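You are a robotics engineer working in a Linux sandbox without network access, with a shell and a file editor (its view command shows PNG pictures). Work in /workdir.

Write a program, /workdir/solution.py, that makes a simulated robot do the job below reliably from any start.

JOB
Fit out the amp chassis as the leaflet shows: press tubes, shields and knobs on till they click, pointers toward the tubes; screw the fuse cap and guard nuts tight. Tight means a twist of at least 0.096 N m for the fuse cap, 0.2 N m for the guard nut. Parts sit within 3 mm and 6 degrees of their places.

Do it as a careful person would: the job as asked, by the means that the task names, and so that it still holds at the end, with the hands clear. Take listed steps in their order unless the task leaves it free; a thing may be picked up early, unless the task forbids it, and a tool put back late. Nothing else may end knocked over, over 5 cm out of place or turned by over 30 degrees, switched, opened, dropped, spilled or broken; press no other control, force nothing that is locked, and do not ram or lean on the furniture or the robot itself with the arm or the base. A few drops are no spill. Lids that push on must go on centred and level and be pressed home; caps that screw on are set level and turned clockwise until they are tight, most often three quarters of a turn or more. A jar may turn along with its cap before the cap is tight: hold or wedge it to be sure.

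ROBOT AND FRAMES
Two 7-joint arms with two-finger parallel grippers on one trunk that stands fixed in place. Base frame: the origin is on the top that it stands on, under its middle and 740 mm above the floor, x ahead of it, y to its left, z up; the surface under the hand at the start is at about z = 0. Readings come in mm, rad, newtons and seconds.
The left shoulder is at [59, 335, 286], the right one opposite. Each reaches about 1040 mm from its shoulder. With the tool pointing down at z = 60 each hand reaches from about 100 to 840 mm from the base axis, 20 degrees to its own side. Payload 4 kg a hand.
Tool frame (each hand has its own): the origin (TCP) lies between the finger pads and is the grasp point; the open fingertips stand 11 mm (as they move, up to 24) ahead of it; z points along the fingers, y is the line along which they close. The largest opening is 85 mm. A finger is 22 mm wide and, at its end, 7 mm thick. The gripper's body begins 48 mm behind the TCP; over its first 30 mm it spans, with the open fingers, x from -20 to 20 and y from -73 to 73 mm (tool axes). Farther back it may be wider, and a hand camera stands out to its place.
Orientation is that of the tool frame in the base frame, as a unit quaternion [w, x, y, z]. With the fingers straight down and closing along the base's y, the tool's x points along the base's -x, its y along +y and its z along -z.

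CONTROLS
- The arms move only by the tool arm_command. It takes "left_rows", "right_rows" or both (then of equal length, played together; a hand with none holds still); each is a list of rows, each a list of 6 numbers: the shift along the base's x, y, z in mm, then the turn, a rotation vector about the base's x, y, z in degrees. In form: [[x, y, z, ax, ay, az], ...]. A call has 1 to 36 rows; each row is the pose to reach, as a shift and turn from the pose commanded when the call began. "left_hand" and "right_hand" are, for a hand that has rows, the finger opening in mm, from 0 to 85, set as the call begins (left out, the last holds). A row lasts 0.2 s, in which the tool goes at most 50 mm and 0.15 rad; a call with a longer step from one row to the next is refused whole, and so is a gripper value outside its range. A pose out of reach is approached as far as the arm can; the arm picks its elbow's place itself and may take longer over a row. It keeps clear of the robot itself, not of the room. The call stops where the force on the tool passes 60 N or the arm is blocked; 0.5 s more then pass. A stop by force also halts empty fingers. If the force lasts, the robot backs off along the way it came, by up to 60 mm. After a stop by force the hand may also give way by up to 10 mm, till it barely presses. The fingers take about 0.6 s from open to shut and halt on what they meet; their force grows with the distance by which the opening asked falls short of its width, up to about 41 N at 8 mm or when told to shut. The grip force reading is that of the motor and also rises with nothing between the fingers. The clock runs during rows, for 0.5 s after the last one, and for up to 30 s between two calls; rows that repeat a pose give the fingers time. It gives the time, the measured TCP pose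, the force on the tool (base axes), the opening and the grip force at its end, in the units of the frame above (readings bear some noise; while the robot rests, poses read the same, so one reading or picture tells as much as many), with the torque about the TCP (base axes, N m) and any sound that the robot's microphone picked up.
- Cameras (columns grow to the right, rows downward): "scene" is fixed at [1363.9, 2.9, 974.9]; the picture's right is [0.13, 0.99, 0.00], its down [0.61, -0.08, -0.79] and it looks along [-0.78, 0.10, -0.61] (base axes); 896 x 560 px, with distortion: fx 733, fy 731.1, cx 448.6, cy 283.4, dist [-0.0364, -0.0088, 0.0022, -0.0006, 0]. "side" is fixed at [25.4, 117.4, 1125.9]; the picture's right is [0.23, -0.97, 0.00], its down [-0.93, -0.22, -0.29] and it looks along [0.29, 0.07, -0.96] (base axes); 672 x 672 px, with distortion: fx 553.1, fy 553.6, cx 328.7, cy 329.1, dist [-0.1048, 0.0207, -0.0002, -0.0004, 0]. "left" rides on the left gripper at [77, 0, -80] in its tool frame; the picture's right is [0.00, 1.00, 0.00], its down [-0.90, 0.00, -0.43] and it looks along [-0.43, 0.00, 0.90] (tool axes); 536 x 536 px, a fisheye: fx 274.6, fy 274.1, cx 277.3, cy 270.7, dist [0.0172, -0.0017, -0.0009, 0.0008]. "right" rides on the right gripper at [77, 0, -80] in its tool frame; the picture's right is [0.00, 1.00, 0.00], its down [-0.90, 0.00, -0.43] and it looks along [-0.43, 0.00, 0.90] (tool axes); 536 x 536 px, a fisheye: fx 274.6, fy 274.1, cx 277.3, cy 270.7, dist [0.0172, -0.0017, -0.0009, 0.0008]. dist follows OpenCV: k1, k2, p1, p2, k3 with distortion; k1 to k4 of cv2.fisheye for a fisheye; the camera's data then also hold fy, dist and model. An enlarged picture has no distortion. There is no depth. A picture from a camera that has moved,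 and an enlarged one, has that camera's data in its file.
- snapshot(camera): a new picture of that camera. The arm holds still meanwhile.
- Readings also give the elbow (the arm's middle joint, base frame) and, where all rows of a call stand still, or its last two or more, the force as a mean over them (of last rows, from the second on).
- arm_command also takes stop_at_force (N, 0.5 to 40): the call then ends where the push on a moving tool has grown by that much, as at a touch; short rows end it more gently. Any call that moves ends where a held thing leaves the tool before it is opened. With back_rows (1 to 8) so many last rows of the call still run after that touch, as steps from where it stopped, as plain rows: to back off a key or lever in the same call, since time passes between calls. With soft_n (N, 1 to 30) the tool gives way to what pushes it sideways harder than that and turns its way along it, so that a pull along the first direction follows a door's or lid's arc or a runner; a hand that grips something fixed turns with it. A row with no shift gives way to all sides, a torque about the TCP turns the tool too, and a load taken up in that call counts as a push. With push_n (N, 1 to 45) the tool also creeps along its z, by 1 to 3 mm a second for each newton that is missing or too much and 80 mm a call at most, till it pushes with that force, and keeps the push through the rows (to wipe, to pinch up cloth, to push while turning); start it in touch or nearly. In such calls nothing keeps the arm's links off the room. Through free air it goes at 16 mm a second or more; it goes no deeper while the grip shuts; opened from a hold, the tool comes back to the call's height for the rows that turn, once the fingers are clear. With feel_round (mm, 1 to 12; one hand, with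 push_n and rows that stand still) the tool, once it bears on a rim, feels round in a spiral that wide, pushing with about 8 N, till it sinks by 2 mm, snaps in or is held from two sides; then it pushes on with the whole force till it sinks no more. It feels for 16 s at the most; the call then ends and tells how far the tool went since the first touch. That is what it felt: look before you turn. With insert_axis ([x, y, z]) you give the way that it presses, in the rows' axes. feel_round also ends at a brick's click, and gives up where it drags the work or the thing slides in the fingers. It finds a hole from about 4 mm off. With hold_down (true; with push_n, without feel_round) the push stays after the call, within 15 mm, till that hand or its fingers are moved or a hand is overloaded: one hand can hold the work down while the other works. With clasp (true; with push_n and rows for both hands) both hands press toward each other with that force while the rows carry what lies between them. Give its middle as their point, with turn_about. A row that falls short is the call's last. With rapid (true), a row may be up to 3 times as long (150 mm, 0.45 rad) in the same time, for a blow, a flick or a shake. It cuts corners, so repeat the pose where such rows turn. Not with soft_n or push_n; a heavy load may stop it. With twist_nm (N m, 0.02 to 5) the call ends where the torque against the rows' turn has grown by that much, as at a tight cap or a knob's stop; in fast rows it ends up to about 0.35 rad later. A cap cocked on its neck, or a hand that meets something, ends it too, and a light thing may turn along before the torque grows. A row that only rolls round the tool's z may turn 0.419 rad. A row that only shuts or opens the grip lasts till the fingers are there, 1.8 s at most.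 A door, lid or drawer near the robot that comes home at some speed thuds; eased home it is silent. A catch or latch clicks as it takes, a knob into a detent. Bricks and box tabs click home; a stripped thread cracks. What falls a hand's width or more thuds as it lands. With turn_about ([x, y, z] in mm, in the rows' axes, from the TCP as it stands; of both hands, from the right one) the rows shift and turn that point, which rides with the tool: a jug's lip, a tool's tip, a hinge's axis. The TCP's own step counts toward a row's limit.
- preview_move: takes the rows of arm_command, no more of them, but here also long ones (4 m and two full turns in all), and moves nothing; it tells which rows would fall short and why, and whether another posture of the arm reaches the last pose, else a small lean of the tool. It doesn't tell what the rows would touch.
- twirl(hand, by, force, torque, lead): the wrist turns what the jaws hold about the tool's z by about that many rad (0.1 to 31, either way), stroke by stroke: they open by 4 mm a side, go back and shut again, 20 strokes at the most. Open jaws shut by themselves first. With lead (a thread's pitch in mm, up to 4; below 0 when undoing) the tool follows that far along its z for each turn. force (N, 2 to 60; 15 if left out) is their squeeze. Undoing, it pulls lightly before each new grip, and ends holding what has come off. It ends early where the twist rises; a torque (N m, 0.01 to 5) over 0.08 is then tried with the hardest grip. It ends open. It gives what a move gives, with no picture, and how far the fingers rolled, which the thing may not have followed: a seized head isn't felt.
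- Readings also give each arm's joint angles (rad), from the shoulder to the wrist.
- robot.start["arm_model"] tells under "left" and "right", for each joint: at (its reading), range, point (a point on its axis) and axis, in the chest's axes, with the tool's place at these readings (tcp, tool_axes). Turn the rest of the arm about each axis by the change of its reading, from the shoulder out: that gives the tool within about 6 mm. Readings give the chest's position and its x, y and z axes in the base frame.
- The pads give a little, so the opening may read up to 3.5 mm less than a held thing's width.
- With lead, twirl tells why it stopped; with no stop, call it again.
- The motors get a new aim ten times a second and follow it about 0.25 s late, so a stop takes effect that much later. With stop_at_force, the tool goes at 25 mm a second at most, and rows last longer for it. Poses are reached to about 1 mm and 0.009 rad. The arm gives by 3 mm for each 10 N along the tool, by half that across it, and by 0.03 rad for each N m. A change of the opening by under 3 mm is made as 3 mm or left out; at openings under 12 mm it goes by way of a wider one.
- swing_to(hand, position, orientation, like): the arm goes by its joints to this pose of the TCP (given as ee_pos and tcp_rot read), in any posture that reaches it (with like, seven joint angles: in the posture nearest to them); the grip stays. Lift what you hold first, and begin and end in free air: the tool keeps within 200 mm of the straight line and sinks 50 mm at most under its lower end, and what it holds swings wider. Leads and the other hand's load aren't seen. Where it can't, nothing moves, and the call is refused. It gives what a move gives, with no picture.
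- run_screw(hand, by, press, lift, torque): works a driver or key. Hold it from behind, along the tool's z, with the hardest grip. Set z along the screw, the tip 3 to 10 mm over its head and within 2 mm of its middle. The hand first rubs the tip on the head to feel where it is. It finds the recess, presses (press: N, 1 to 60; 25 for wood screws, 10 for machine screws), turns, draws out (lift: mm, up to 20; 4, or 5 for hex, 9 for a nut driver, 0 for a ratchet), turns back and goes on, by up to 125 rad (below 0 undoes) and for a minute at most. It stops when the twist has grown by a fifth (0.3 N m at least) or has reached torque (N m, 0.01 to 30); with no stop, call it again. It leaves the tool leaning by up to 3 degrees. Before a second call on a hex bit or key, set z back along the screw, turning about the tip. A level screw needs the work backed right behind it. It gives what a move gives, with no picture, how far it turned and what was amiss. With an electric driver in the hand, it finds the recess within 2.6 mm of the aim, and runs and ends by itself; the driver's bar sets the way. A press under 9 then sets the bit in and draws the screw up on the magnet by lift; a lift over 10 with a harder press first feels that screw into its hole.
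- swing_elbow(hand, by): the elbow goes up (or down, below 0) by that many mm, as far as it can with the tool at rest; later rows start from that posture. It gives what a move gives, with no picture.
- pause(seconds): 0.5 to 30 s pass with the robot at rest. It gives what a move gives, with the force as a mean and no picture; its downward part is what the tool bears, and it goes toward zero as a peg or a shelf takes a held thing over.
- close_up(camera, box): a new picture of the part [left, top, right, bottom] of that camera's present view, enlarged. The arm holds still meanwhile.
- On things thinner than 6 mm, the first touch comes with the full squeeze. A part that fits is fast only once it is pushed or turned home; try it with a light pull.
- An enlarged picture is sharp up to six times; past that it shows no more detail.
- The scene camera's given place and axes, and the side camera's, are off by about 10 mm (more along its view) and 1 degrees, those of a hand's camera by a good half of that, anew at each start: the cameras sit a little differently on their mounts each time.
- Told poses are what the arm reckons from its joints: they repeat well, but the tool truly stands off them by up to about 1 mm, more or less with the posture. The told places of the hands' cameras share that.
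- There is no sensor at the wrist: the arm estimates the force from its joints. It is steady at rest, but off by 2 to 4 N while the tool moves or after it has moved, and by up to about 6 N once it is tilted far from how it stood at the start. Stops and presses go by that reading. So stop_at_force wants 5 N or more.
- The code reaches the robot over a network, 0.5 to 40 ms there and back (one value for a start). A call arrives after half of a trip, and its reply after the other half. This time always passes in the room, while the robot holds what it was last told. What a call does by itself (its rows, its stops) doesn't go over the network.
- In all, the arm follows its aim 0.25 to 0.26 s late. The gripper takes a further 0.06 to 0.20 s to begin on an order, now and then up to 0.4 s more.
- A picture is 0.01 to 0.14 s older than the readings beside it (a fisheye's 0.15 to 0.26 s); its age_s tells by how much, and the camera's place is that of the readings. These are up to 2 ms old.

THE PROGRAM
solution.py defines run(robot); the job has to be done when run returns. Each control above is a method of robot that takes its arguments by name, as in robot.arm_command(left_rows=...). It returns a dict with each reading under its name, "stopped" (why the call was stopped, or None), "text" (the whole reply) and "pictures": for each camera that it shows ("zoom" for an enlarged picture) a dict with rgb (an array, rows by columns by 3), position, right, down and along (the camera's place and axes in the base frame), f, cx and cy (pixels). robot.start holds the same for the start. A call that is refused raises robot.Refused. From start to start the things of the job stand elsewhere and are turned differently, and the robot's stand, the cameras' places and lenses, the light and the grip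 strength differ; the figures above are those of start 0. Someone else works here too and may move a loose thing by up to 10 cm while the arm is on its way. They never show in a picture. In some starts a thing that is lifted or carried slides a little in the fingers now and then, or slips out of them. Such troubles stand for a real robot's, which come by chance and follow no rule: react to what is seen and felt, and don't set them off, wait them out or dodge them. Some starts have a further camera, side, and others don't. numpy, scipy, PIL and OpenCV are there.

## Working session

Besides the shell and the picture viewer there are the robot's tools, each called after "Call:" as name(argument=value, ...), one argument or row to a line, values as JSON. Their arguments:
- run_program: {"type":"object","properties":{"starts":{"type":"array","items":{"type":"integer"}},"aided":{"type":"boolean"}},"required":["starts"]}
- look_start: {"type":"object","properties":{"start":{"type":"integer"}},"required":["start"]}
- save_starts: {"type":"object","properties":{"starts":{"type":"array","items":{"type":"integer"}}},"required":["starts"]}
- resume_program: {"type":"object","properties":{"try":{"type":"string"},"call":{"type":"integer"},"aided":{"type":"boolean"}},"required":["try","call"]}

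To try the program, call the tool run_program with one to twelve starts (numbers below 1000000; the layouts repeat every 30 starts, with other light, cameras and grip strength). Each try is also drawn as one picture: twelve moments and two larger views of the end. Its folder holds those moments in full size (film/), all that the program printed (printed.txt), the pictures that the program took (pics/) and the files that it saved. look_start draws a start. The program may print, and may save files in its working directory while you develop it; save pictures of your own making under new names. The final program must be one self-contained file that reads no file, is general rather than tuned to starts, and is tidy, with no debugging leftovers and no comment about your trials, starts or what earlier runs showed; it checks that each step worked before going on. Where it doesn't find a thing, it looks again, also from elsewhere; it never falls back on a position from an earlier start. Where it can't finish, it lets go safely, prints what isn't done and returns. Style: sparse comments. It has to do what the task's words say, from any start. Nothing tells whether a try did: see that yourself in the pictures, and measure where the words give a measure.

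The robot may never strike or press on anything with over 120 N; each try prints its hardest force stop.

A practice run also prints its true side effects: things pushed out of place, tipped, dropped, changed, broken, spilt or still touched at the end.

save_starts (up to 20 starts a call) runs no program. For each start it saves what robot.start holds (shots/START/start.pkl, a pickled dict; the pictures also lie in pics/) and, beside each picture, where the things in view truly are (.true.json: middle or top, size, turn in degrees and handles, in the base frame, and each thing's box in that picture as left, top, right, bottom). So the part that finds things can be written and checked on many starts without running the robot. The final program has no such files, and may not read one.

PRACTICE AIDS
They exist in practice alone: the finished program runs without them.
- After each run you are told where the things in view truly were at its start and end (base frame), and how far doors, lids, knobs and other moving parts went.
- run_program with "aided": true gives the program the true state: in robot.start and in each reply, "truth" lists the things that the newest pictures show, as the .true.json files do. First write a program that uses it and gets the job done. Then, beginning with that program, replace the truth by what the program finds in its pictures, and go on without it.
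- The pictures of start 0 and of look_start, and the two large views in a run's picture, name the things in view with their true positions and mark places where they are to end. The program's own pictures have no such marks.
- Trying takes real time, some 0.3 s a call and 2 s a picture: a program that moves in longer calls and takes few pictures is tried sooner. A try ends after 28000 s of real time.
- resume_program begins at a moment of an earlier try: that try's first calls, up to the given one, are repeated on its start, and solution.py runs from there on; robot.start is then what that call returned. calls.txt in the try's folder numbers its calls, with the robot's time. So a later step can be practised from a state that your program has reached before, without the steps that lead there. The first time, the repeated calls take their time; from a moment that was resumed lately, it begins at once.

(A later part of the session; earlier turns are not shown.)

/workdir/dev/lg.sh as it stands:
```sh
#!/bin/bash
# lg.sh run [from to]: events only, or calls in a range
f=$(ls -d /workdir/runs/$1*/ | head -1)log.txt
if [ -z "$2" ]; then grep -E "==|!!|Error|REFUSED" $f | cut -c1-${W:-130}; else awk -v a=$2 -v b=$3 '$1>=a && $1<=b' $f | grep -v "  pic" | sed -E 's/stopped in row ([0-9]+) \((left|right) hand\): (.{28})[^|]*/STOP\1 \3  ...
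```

```bash
cd /workdir && grep -A30 "^curve" runs/014_start60/log.txt | grep -E "^\[" | tr '\n' ' '; echo; grep -B3 "^curve" runs/014_start60/log.txt | head -3 | cut -c1-100; grep -A30 "^curve" runs/014_start30/log.txt | grep -E "^\[" | tr '\n' ' '; echo; W=150 dev/lg.sh 017_start5 226 230 | sed -E 's/ d \[[^]]*\]//';  W=150 dev/lg.sh 017_start5 332 341 | sed -E 's/ d \[[^]]*\]//'; W=150 dev/lg.sh 017_start3 338 350 | sed -E 's/ d \[[^]]*\]//'; W=150 dev/lg.sh 017_start9 495 502 | sed -E 's/ d \[[^]]*\]//'
```

```text
[119.0] [120.0] [119.0] [113.0] [113.0] [117.0] [113.0] [113.0] [113.0] 
[-85.0]
twirl [382.9 254.3  80.6] 166 F [-2.2, 0.7, -0.1] Mz -0.11 w 36.3 202 ['fingers rolled: 8.744', 'str
[131.0]
[130.0] [130.0] [131.0] [130.0] [130.0] [132.0] [133.0] [130.0] [130.0] 
226 468 swing r screw come_over [391.5 196.7 122.9] F [0.6 0.9 1. ] Mz-0.07 w33.7 [] 
227 470 r install screw [391.3 196.6 93.6] F [0.2 0.5 0.8] Mz0.01 w33.7 
228 473 r screw roll [391.7 196.8 93.6] F [-0.8 -0.6 -0.7] Mz-0.08 w33.7 [(69.0, -94.0)] 
229 476 r screw roll [391.3 196.6 93.3] F [-0.3 0.5 -0.6] Mz-0.07 w24.4 [(69.0, -154.0)] 
230 478 r screw grip [391.3 196.8 93.7] F [ 0.4 -0.3 -0.6] Mz0.00 w34.3 [(69.0, -154.0)] 
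332 689 r screw grip [391.2 196.1 87.9] F [-0.1 -0.5 -0.8] Mz-0.01 w34.0 [(64.0, -35.0)] 
333 691 r screw roll [391.8 196.3 87.6] F [-0.1 -0.7 2.4] Mz-0.13 w33.7 [(64.0, -35.0)] 
334 694 r screw roll [391. 196.3 87.9] F [-0.9 -0.3 3.3] Mz-0.02 w24.8 [(64.0, -93.0)] 
335 695 r screw grip [391.1 196. 87.9] F [0.6 1.5 0.1] Mz-0.11 w34.3 [(64.0, -93.0)] 
336 697 r screw roll [391.3 196.2 87.9] F [-1.2 -1. 3.9] Mz0.01 w34.3 [(64.0, -93.0)] 
337 700 r screw roll [391.3 196.6 87.7] F [1.7 0.4 1.7] Mz0.11 w24.8 [(63.0, -119.0)] 
338 701 r screw grip [392.2 196.2 87.7] F [2.3 0.7 1. ] Mz-0.14 w34.0 [(63.0, -119.0)] 
339 703 r screw roll [390.9 196.2 87.9] F [-0.2 -1.8 3.9] Mz-0.18 w34.0 [(63.0, -119.0)] 
340 706 r screw roll [391.1 196.3 87.8] F [ 0.6 -0.9 4.1] Mz0.42 w24.8 [(63.0, -127.0)] 
341 707 r screw grip [392.2 196. 87.6] F [ 1.7 -0.7 2.3] Mz-0.01 w33.7 [(63.0, -128.0)] 
338 718 r screw grip [373.7 148.3 87.2] F [ 1.7 2.4 -0.2] Mz-0.08 w34.4 [(64.0, 170.0)] 
339 720 r screw roll [374.3 148.3 87. ] F [ 0.4 2.5 -0.3] Mz-0.02 w34.4 [(64.0, 170.0)] 
340 723 r screw roll [373.8 148.4 86.9] F [ 0.3 2.8 -0.1] Mz-0.02 w24.8 [(64.0, 110.0)] 
341 724 r screw grip [373.8 148.4 86.9] F [ 0.2 3. -0.1] Mz-0.05 w33.5 [(64.0, 110.0)] 
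342 726 r screw roll [373.4 148.8 86.6] F [ 0.9 1.1 -0.1] Mz-0.02 w33.5 [(64.0, 110.0)] 
343 730 r screw roll [373.8 148.7 86.5] F [1.6 1.2 0.2] Mz-0.01 w24.8 [(64.0, 53.0)] 
344 732 r screw grip [374.2 149. 86.9] F [1.1 1.6 0.2] Mz0.03 w33.5 [(64.0, 53.0)] 
345 734 r screw roll [374.1 148.8 86.7] F [ 1.5 1.2 -0.3] Mz-0.01 w33.5 [(64.0, 53.0)] 
346 737 r screw roll [374. 148.9 86.4] F [1.5 2.2 0. ] Mz0.33 w24.5 [(64.0, 50.0)] 
347 738 r screw grip [374. 148.9 86.4] F [1. 2. 0.1] Mz0.04 w33.5 [(64.0, 50.0)] 
348 740 r screw roll [374.4 148.8 86.7] F [ 0.4 1.1 -0.7] Mz-0.01 w33.5 [(64.0, 50.0)] 
349 743 r screw roll [374. 148.9 86.7] F [1.4 2.6 0.2] Mz0.20 w24.5 [(64.0, 49.0)] 
350 744 r screw grip [374. 148.9 86.7] F [1.1 2.2 0. ] Mz-0.06 w33.5 [(64.0, 49.0)] 
495 1035 r screw grip [ 382.5 -240.4 87. ] F [-1.3 -2.4 -1. ] Mz0.12 w34.4 [(63.0, 172.0)] 
496 1038 r screw roll [ 382.4 -240.2 87. ] F [ 2.2 -2.4 -0.3] Mz-0.13 w34.4 [(63.0, 172.0)] 
497 1040 r screw roll [ 382.5 -240.6 86.9] F [ 1. -1. 0.] Mz0.03 w24.3 [(63.0, 164.0)] 
498 1041 r screw grip [ 382.5 -240.6 86.8] F [ 1. -1.1 0.1] Mz-0.05 w34.4 [(63.0, 164.0)] 
499 1044 r screw roll [ 382.8 -240.2 87.3] F [-0.4 -1.2 -0.8] Mz-0.13 w34.4 [(63.0, 164.0)] 
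500 1047 r screw roll [ 382.7 -240. 87.1] F [ 2.3 -0.8 -1.5] Mz-0.07 w24.3 [(63.0, 162.0)] 
501 1048 r screw grip [ 382.3 -241. 87. ] F [ 1.8 -1.7 -2.5] Mz-0.17 w34.4 [(63.0, 162.0)] 
502 1050 r screw roll [ 382.6 -240.5 87.1] F [-0.1 1. -1.8] Mz-0.16 w34.4 [(63.0, 162.0)] 
```

```bash
cd /workdir; ls dev; wc -l dev/p*.py; ls runs
```

```text
az.pkl
ba.py
ba2.py
base0.py
build.py
cal.py
chassisX.npy
d.py
db0.pkl
db1.pkl
dry.py
e10.py
e11.py
e12.py
ev.py
exp_common.py
fake.py
fix.pkl
fixfit.py
lab0.py
lay.py
lg.sh
meas.py
mont.py
mos.py
mount0.pkl
nn.py
old_p2_cam.py
p1_core.py
p2_cam.py
p3_world.py
p4_arm.py
p5_sight.py
p6_plan.py
p7_job.py
pack.py
patch.py
poses0.pkl
relab.py
relab2.py
rig0.py
rp.py
s.py
scenes.pkl
scenes0.py
scenes_old.pkl
scr.py
shapes.pkl
show.sh
sub.py
syn.py
train.py
truth.py
val.py
  184 dev/p1_core.py
    6 dev/p2_cam.py
  171 dev/p3_world.py
  264 dev/p4_arm.py
  284 dev/p5_sight.py
  232 dev/p6_plan.py
  387 dev/p7_job.py
   64 dev/pack.py
   71 dev/patch.py
 1663 total
003_start0
004_start0
005_start0
005_start30
005_start60
006_start0
007_start0
007_start25
008_start0
008_start30
008_start60
009_start0
009_start30
009_start60
010_start0
010_start30
010_start60
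011_start100
011_start101
011_start90
011_start91
011_start92
011_start93
011_start94
011_start95
011_start96
011_start97
011_start98
011_start99
012_start102
012_start103
012_start104
012_start105
012_start106
012_start107
012_start108
012_start109
012_start110
012_start124
013_start111
013_start112
013_start113
013_start114
013_start115
013_start116
013_start117
013_start118
013_start119
013_start131
014_start0
014_start30
014_start60
015_start1
015_start2
015_start4
015_start5
016_start4
017_start1
017_start10
017_start2
017_start3
017_start4
017_start5
017_start6
017_start7
017_start8
017_start9
```

```bash
cd /workdir; cat dev/p1_core.py dev/p2_cam.py dev/p3_world.py
```

```text
import base64
import collections
import functools
import io
import itertools
import lzma
import re

import cv2
import numpy as np
from scipy.spatial.transform import Rotation
from scipy.special import expit

cv2.setNumThreads(1)
UP = np.array([0.0, 0.0, 1.0])
DOWN = np.diag([-1.0, 1.0, -1.0])
HANDS = ("left", "right")


class Trouble(Exception):
    """A step did not work."""


# ---------------------------------------------------------------- frames

def vec(*a):
    return np.array(a, float)


def unit(v):
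    return v / (np.linalg.norm(v, axis=-1, keepdims=True) + 1e-12)


def norm(v):
    return np.linalg.norm(v, axis=-1)


def turn(axis, degrees=None):
    v = np.asarray(axis, float) if degrees is None else unit(np.asarray(axis, float)) * np.radians(degrees)
    return Rotation.from_rotvec(v).as_matrix()


def rotvec(R):
    return Rotation.from_matrix(R).as_rotvec()


def frame(p=(0, 0, 0), R=None):
    T = np.eye(4)
    T[:3, 3] = p
    if R is not None:
        T[:3, :3] = R
    return T


def flat_frame(x, y, yaw, z=0.0):
    return frame((x, y, z), turn(UP, yaw))


def inv(T):
    return frame(-T[:3, :3].T @ T[:3, 3], T[:3, :3].T)


def apply(T, P):
    return np.asarray(P, float) @ T[:3, :3].T + T[:3, 3]


def shifted(T, d):
    return frame(T[:3, 3] + d, T[:3, :3])


def tool_frame(p, z, y):
    z = unit(z)
    y = unit(y - z * (y @ z))
    return frame(p, np.column_stack([np.cross(y, z), y, z]))


def axis_frame(p, z):
    return tool_frame(p, z, np.cross(z, UP) if abs(z[2]) < 0.95 * norm(z) else vec(0, 1, 0))


def angle(a, b):
    return np.degrees(np.arccos(np.clip(np.sum(unit(a) * unit(b), -1), -1, 1)))


def yaw_of(T):
    return np.degrees(np.arctan2(T[1, 0], T[0, 0]))


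def wrap(degrees):
    return (degrees + 180.0) % 360.0 - 180.0


def blend(A, B, s):
    return frame(A[:3, 3] + s * (B[:3, 3] - A[:3, 3]), turn(s * rotvec(B[:3, :3] @ A[:3, :3].T)) @ A[:3, :3])


def spin(axis, a):
    """Rotation matrices about the y (1) or z (2) axis for an array of angles."""
    R = np.zeros(np.shape(a) + (3, 3))
    i, j = (0, 1) if axis == 2 else (2, 0)
    R[..., axis, axis] = 1
    R[..., i, i] = R[..., j, j] = np.cos(a)
    R[..., j, i] = np.sin(a)
    R[..., i, j] = -np.sin(a)
    return R


# ---------------------------------------------------------------- kinematics

class Kinematics:
    """A shoulder-elbow-wrist arm, from the model that the robot tells."""

    def __init__(self, model, chest):
        P = np.array(model["point"] + [model["tcp"]], float) + chest
        A = unit(np.array(model["axis"], float))
        tool = np.array(model["tool_axes"], float).T
        for i in range(7):
            R = turn(-A[i] * model["at"][i])
            P[i + 1:] = (P[i + 1:] - P[i]) @ R.T + P[i]
            A[i + 1:] = A[i + 1:] @ R.T
            tool = R @ tool
        self.kind = np.abs(A).argmax(1)
        self.sign = np.sign(A[np.arange(7), self.kind])
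        self.base, self.links, self.tool = P[0], np.diff(P, axis=0), np.round(tool)
        self.shoulder = vec(P[0, 0], P[0, 1], P[1, 2])
        self.upper, self.fore, self.hand = P[3, 2] - P[1, 2], P[5, 2] - P[3, 2], P[7, 2] - P[5, 2]
        self.low, self.high = np.array(model["range"]).T
        self.high[3] += 0.06

    def forward(self, q):
        """Points on the joints and the TCP, joint axes and the tool's axes; q may be a batch."""
        q = np.asarray(q, float)
        R = np.broadcast_to(np.eye(3), q.shape[:-1] + (3, 3))
        P, A = [np.broadcast_to(self.base, q.shape[:-1] + (3,))], []
        for i in range(7):
            A.append(R[..., self.kind[i]] * self.sign[i])
            R = R @ spin(self.kind[i], self.sign[i] * q[..., i])
            P.append(P[-1] + R @ self.links[i])
        return np.stack(P, -2), np.stack(A, -2), R @ self.tool

    def slack(self, q):
        return np.minimum(q - self.low, self.high - q).min(-1)

    def track(self, q, T, rounds=4):
        """The postures nearest to q that put the tool at T."""
        q = np.array(q, float)
        for _ in range(rounds):
            P, A, R = self.forward(q)
            J = np.concatenate([np.cross(A, P[..., 7:, :] - P[..., :7, :]) / 300, A], -1)
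            e = np.concatenate([(T[:3, 3] - P[..., 7, :]) / 300,
                                np.cross(R.swapaxes(-1, -2), T[:3, :3].T).sum(-2) / 2], -1)
            q += (J @ np.linalg.solve(J.swapaxes(-1, -2) @ J + 1e-4 * np.eye(6), e[..., None]))[..., 0]
        return q, norm(e) < 0.01

    def spans(self, T):
        """Whether the wrist of a tool pose is neither too near the shoulder nor too far from it."""
        d = norm(T[..., :3, 3] - self.hand * T[..., :3, 2] - self.shoulder)
        return (d > 255) & (d < self.upper + self.fore - 8)

    def postures(self, T, swivels=(0, -20, 20, -40, 40, -60, 60, -80, 80)):
        """Postures within the joint limits for a tool pose, and how far their elbows swing out."""
        if not self.spans(T):
            return np.zeros((0, 7)), np.zeros(0)
        reach = T[:3, 3] - self.hand * T[:3, 2] - self.shoulder
        d = norm(reach)
        along = (self.upper ** 2 - self.fore ** 2 + d * d) / (2 * d)
        n = reach / d
        a = unit(UP - n * n[2])
        s = np.radians(np.array(swivels, float))[:, None]
        elbow = along * n + np.sqrt(self.upper ** 2 - along ** 2) * (a * np.cos(s) + np.cross(n, a) * np.sin(s))
        u, f = unit(elbow), unit(reach - elbow)
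        out = []
        for b1, b2 in itertools.product((1, -1), (1, -1)):
            q1, q2 = np.arctan2(b1 * u[:, 1], b1 * u[:, 0]), b1 * np.arccos(u[:, 2])
            R = spin(2, q1) @ spin(1, q2)
            g = np.einsum("nji,nj->ni", R, f)
            q3, q4 = np.arctan2(g[:, 1], g[:, 0]), np.arccos(np.clip(g[:, 2], -1, 1))
            M = (R @ spin(2, q3) @ spin(1, q4)).swapaxes(1, 2) @ T[:3, :3] @ self.tool.T
            q5, q6 = np.arctan2(b2 * M[:, 1, 2], b2 * M[:, 0, 2]), b2 * np.arccos(np.clip(M[:, 2, 2], -1, 1))
            q7 = np.arctan2(b2 * M[:, 2, 1], -b2 * M[:, 2, 0])
            out.append(np.column_stack([q1, q2, q3, q4, q5, q6, q7]) * self.sign)
        q, swing = np.concatenate(out), np.tile(np.abs(s[:, 0]), 4)
        ok = self.slack(q) > 0.1
        return q[ok], swing[ok]


# ---------------------------------------------------------------- cameras

MOUNT = frame((77, 0, -80), np.column_stack([(0, 1, 0), unit(vec(-0.9026, 0, -0.4305)), unit(vec(-0.4305, 0, 0.9026))]))
AIM = -0.14


# ---------------------------------------------------------------- things

def box(x0, x1, y0, y1, z0, z1):
    return (x0 + x1) / 2, (y0 + y1) / 2, (z0 + z1) / 2, (x1 - x0) / 2, (y1 - y0) / 2, (z1 - z0) / 2, 0


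def post(z0, z1, r, x=0, y=0):
    return x, y, (z0 + z1) / 2, 0, 0, (z1 - z0) / 2, r


def ring(r, n, z=0.0, x=0.0, y=0.0):
    a = np.arange(n) * 2 * np.pi / n
    return np.column_stack([x + r * np.cos(a), y + r * np.sin(a), np.full(n, z)])


def lathe(*profile, at=(0, 0)):
    return np.vstack([ring(r, 24, z, *at) for z, r in profile])


def plate(x0, x1, y0, y1, z):
    corners = np.array([(x0, y0, z), (x1, y0, z), (x1, y1, z), (x0, y1, z)], float)
    return np.linspace(corners, np.roll(corners, 1, 0), 12, endpoint=False).reshape(-1, 3)


DECK = 54
OCTALS, COLLARS = [(58, 114), (58, 62), (58, 10)], [(-16, 45), (-16, 105), (-16, 165)]
STUDS, SHAFTS, HOLDER = [(58, 184), (58, -60)], [(-78, -80), (-78, -15), (-78, 50)], (-72, -160)

# A part's frame has its origin in its foot and z toward its top; a knob points along x.
# The leaflet's frame has z out of its face and x up the sheet.
SOLIDS = {
    "power tube": [post(0, 13, 10), post(13, 37, 16.5), post(37, 86, 15), post(86, 94, 10)],
    "rectifier": [post(0, 13, 10), post(13, 52, 16.5), post(52, 80, 19), post(80, 103, 13)],
    "preamp tube": [post(0, 6, 6.5), post(6, 51, 10.5), post(51, 59, 6)],
    "shield": [post(0, 62.5, 16)],
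    "guard nut": [post(0, 4, 7.5), post(4, 13, 12.5)],
    "fuse cap": [post(0, 23, 12.2)],
    "fuse": [post(0, 32, 3)],
    "knob": [post(0, 10, 11.5), box(-13, 6, -5.6, 5.6, 9, 21), box(6, 19, -3.5, 3.5, 9, 21)],
    "guard": [box(-23, 23, -85, 85, 100, 115), box(-23, 23, 82, 85, 0, 115), box(-23, 23, -85, -82, 0, 115),
              box(-23, 23, 85, 138, 0, 2), box(-23, 23, -138, -85, 0, 2)],
    "chassis": [box(-105, 105, -210, 210, 0, DECK), box(18, 71, -198, -116, DECK, 129), box(-2, 91, -185, -129, DECK, 116),
                box(-30, -9, -97, -39, DECK, 105), box(-44, 5, -88, -48, DECK, 96),
                post(DECK, 68, 10, *HOLDER), post(68, 75, 6.5, *HOLDER),
                post(DECK, 64, 7, -72, -193), *[post(DECK, 68, 17, *s) for s in OCTALS],
                *[post(DECK, 72, 13, *s) for s in COLLARS], *[post(DECK, 74, 3, *s) for s in STUDS],
                *[post(DECK, 70, 3, *s) for s in SHAFTS]],
    "tube tray": [box(-108, 108, -98, 98, 0, 8), box(-30, 88, -95, 95, 8, 24)],
    "parts tray": [box(-143, 143, -93, 93, 0, 8), post(8, 21, 9, 30, 65)],
    "cable tray": [box(-183, 183, -59, 59, 0, 8), box(-130, 130, -50, 50, 8, 13),
                   box(-172, -130, -55, 55, 8, 21), box(130, 172, -55, 55, 8, 21)],
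    "bin": [box(-154, 154, -68, 68, 0, 100)],
    "leaflet": [box(-5, 305, -212, 212, -165, 0)],
    "table": [box(-2000, 2000, -2000, 2000, -100, 0)],
    "room": [box(-900, -330, -1500, 1500, 0, 1500), box(900, 1500, -1500, 1500, 0, 1500),
             box(-900, 1500, 950, 1500, 0, 1500), box(-900, 1500, -1500, -950, 0, 1500)],
    "unseen": [box(60, 900, -900, 900, 0, 135), box(470, 900, -900, 900, 0, 200), box(510, 900, -900, 900, 0, 285)],
    "trunk": [post(0, 100, 46, 5), box(-130, 45, -40, 40, 80, 140), box(-170, 0, -30, 30, 140, 700)],
}

POINTER = np.array([(x, s * y, 21) for x, y in ((-13, 5.3), (0, 5.6), (19, 1.2)) for s in (-1, 1)])

# What the network outlines of each thing: its layer, and points whose hull is the outline.
PIECES = {
    "power tube": [("power", lathe((13, 16.3), (37, 16.3), (80, 14.7), (90, 10), (94, 3))), ("foot", lathe((1, 10), (13, 10)))],
    "rectifier": [("rectifier", lathe((13, 16.3), (66.5, 18.8), (76.5, 17), (93.5, 12), (99.5, 8), (103, 2))),
                  ("foot", lathe((1, 10), (13, 10)))],
    "preamp tube": [("preamp", lathe((6, 8), (8.5, 10.5), (46.5, 10.5), (51.5, 8), (55, 3))), ("foot", lathe((0, 6.5), (14, 6.5)))],
    "shield": [("shield", lathe((0, 15.7), (59, 15.7), (62.5, 14))), ("foot", lathe((0, 15.7), (13, 15.7))),
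               ("top", lathe((62.5, 14)))],
    "guard nut": [("nut", lathe((4, 12.5), (13, 12.5))), ("foot", lathe((0, 7.5), (4, 7.5))), ("top", lathe((13, 12.5)))],
    "fuse cap": [("cap", lathe((0, 12), (23, 12.2))), ("foot", lathe((0, 12), (5, 12))), ("top", lathe((23, 11.5)))],
    "fuse": [("fuse", lathe((0, 3.2), (32, 3.2)))],
    "knob": [("knob", np.vstack([POINTER, POINTER - 12 * UP])), ("foot", lathe((0, 11.5), (9.5, 10))), ("top", POINTER)],
    "guard": [("guard", plate(-23, 23, -85, 85, 115)), ("flange", plate(-23, 23, 85, 138, 1.5)),
              ("flange", plate(-23, 23, -138, -85, 1.5))],
    "chassis": [("deck", plate(-105, 105, -210, 210, DECK)),
                *[("socket", lathe((56.2, 19.6), (68, 14), at=s)) for s in OCTALS],
                *[("socket", lathe((55, 17.6), (72, 13), at=s)) for s in COLLARS],
                *[("socket", lathe((55, 9), (70, 5), at=s)) for s in SHAFTS],
                *[("socket", lathe((55, 4.5), (74, 4.5), at=s)) for s in STUDS],
                ("socket", lathe((55, 10), (66, 10), (75, 6.4), at=HOLDER))],
    "tube tray": [("felt", plate(-105, 105, -95, 95, 8)), ("block", plate(-30.3, 88.3, -95, 95, 23))],
    "parts tray": [("felt", plate(-140, 140, -90, 90, 8))],
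    "cable tray": [("felt", plate(-180, 180, -56, 56, 8))],
    "bin": [("bin", plate(-151, 151, -64, 64, 83))],
    "leaflet": [("leaflet", plate(0, 301.5, -210.6, 210.6, 0))],
}
PARTS = {"power tube": 2, "rectifier": 1, "guard": 1, "guard nut": 2, "preamp tube": 3, "shield": 3, "fuse": 1, "fuse cap": 1, "knob": 3}
LAYERS = list(dict.fromkeys(layer for pieces in PIECES.values() for layer, _ in pieces)) + ["core"]
LEAFLET = frame((0, 0, 4.7), turn((0, 1, 0), -60.1))


class Thing:
    """Boxes and upright cylinders in a frame."""

    def __init__(self, kind, pose, solids=None):
        self.kind, self.pose = kind, pose
        self.solids = S = np.array(solids or SOLIDS[kind], float)
        half = S[:, 3:6] + S[:, 6:] * (1, 1, 0)
        self.lows, self.highs = S[:, :3] - half, S[:, :3] + half
        self.low, self.high = self.lows.min(0), self.highs.max(0)

    @property
    def middle(self):
        return apply(self.pose, (0, 0, self.high[2] / 2))

    @property
    def axis(self):
        return self.pose[:3, 2]

    def bound(self, P):
        """The points in the thing's frame, and a lower bound on their distance."""
        L = (P - self.pose[:3, 3]) @ self.pose[:3, :3]
        out = np.maximum(self.low - L, L - self.high)
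        return L, np.maximum(np.maximum(out[..., 0], out[..., 1]), out[..., 2])

    def distance(self, P, reach=90):
        """Signed distance of points, exact up to reach."""
        L, d = self.bound(P)
        near = d < reach
        if near.any():
            L, most = L[near], np.max(reach)
            S = self.solids[np.maximum(self.lows - L.max(0), L.min(0) - self.highs).max(1) < most, :, None]
            x, y, z = (np.abs(L[:, i] - S[:, i]) - S[:, 3 + i] for i in range(3))
            side = np.sqrt(np.maximum(x, 0) ** 2 + np.maximum(y, 0) ** 2) + np.minimum(np.maximum(x, y), 0) - S[:, 6]
            outside = np.sqrt(np.maximum(side, 0) ** 2 + np.maximum(z, 0) ** 2)
            d[near] = (outside + np.minimum(np.maximum(side, z), 0)).min(0, initial=most)
        return d

    def skin(self):
        """Points on the surface, in the thing's frame."""
        out = []
        for x, y, z, a, b, c, r in self.solids:
            steps = [np.linspace(-h, h, int(h / 9) + 2) for h in (a, b, c)]
            flat = ring(r, 8) if r else list(itertools.product(*steps[:2]))
            out += [(x + p[0], y + p[1], z + h) for p in flat for h in steps[2]]
        return np.array(out)


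def clearance(P, radii, things, reach=25):
    """The least gap between sets of balls and the things, exact up to reach."""
    gap = np.full(P.shape[:-2], float(reach))
    centre = P.mean(-2)
    size = (norm(P - centre[..., None, :]) + radii).max(-1)
    for thing in things:
        near = thing.bound(centre)[1] < size + reach
        if near.any():
            gap[near] = np.minimum(gap[near], (thing.distance(P[near], reach + radii) - radii).min(-1))
    return gap


def tip(width):
    """How far the fingertips stand ahead of the TCP."""
    return np.sqrt(57.5 ** 2 - (width / 2 - 5.7) ** 2) - 33


@functools.lru_cache(64)
def hand_balls(width):
    """The gripper as rows of x, y, z and radius in the tool frame."""
    w, t = width / 2, tip(width)
    finger = [(x, w + y, t - z, 0) for x in (-11, -4, 4, 11) for y in (0, 7.5) for z in (0, 6, 13, 21, 30)]
    for a, b, x, r in (((w + 7, t - 12), (w + 7, t - 32), 6, 5.5), ((w + 14, t - 39), (w + 24, t - 47), 8, 8),
                       ((w + 24, t - 47), (53 + 0.24 * w, -62 - 0.56 * w), 8, 9), ((w + 4, t - 48), (13, -62), 12, 7.5)):
        finger += [(s * x, *p, r) for p in np.linspace(a, b, 3) for s in (-1, 1)]
    finger += [(0, 23, -68, 20), (0, 36, -88, 20), (-42, 5, -98.4, 14), (-42, 5, -108, 14), (58, 28, -155, 22)]
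    body = [(0, 0, -68, 20), (80, 0, -94, 22), (80, 0, -104, 22), (50, 0, -112, 15), (58, 0, -155, 22),
            *[(*p, 12) for p in ring(28, 8, -111)], *[(0, 0, z, 42) for z in (-140, -170, -200)]]
    return np.vstack([finger, np.array(finger) * (1, -1, 1, 1), body])
```

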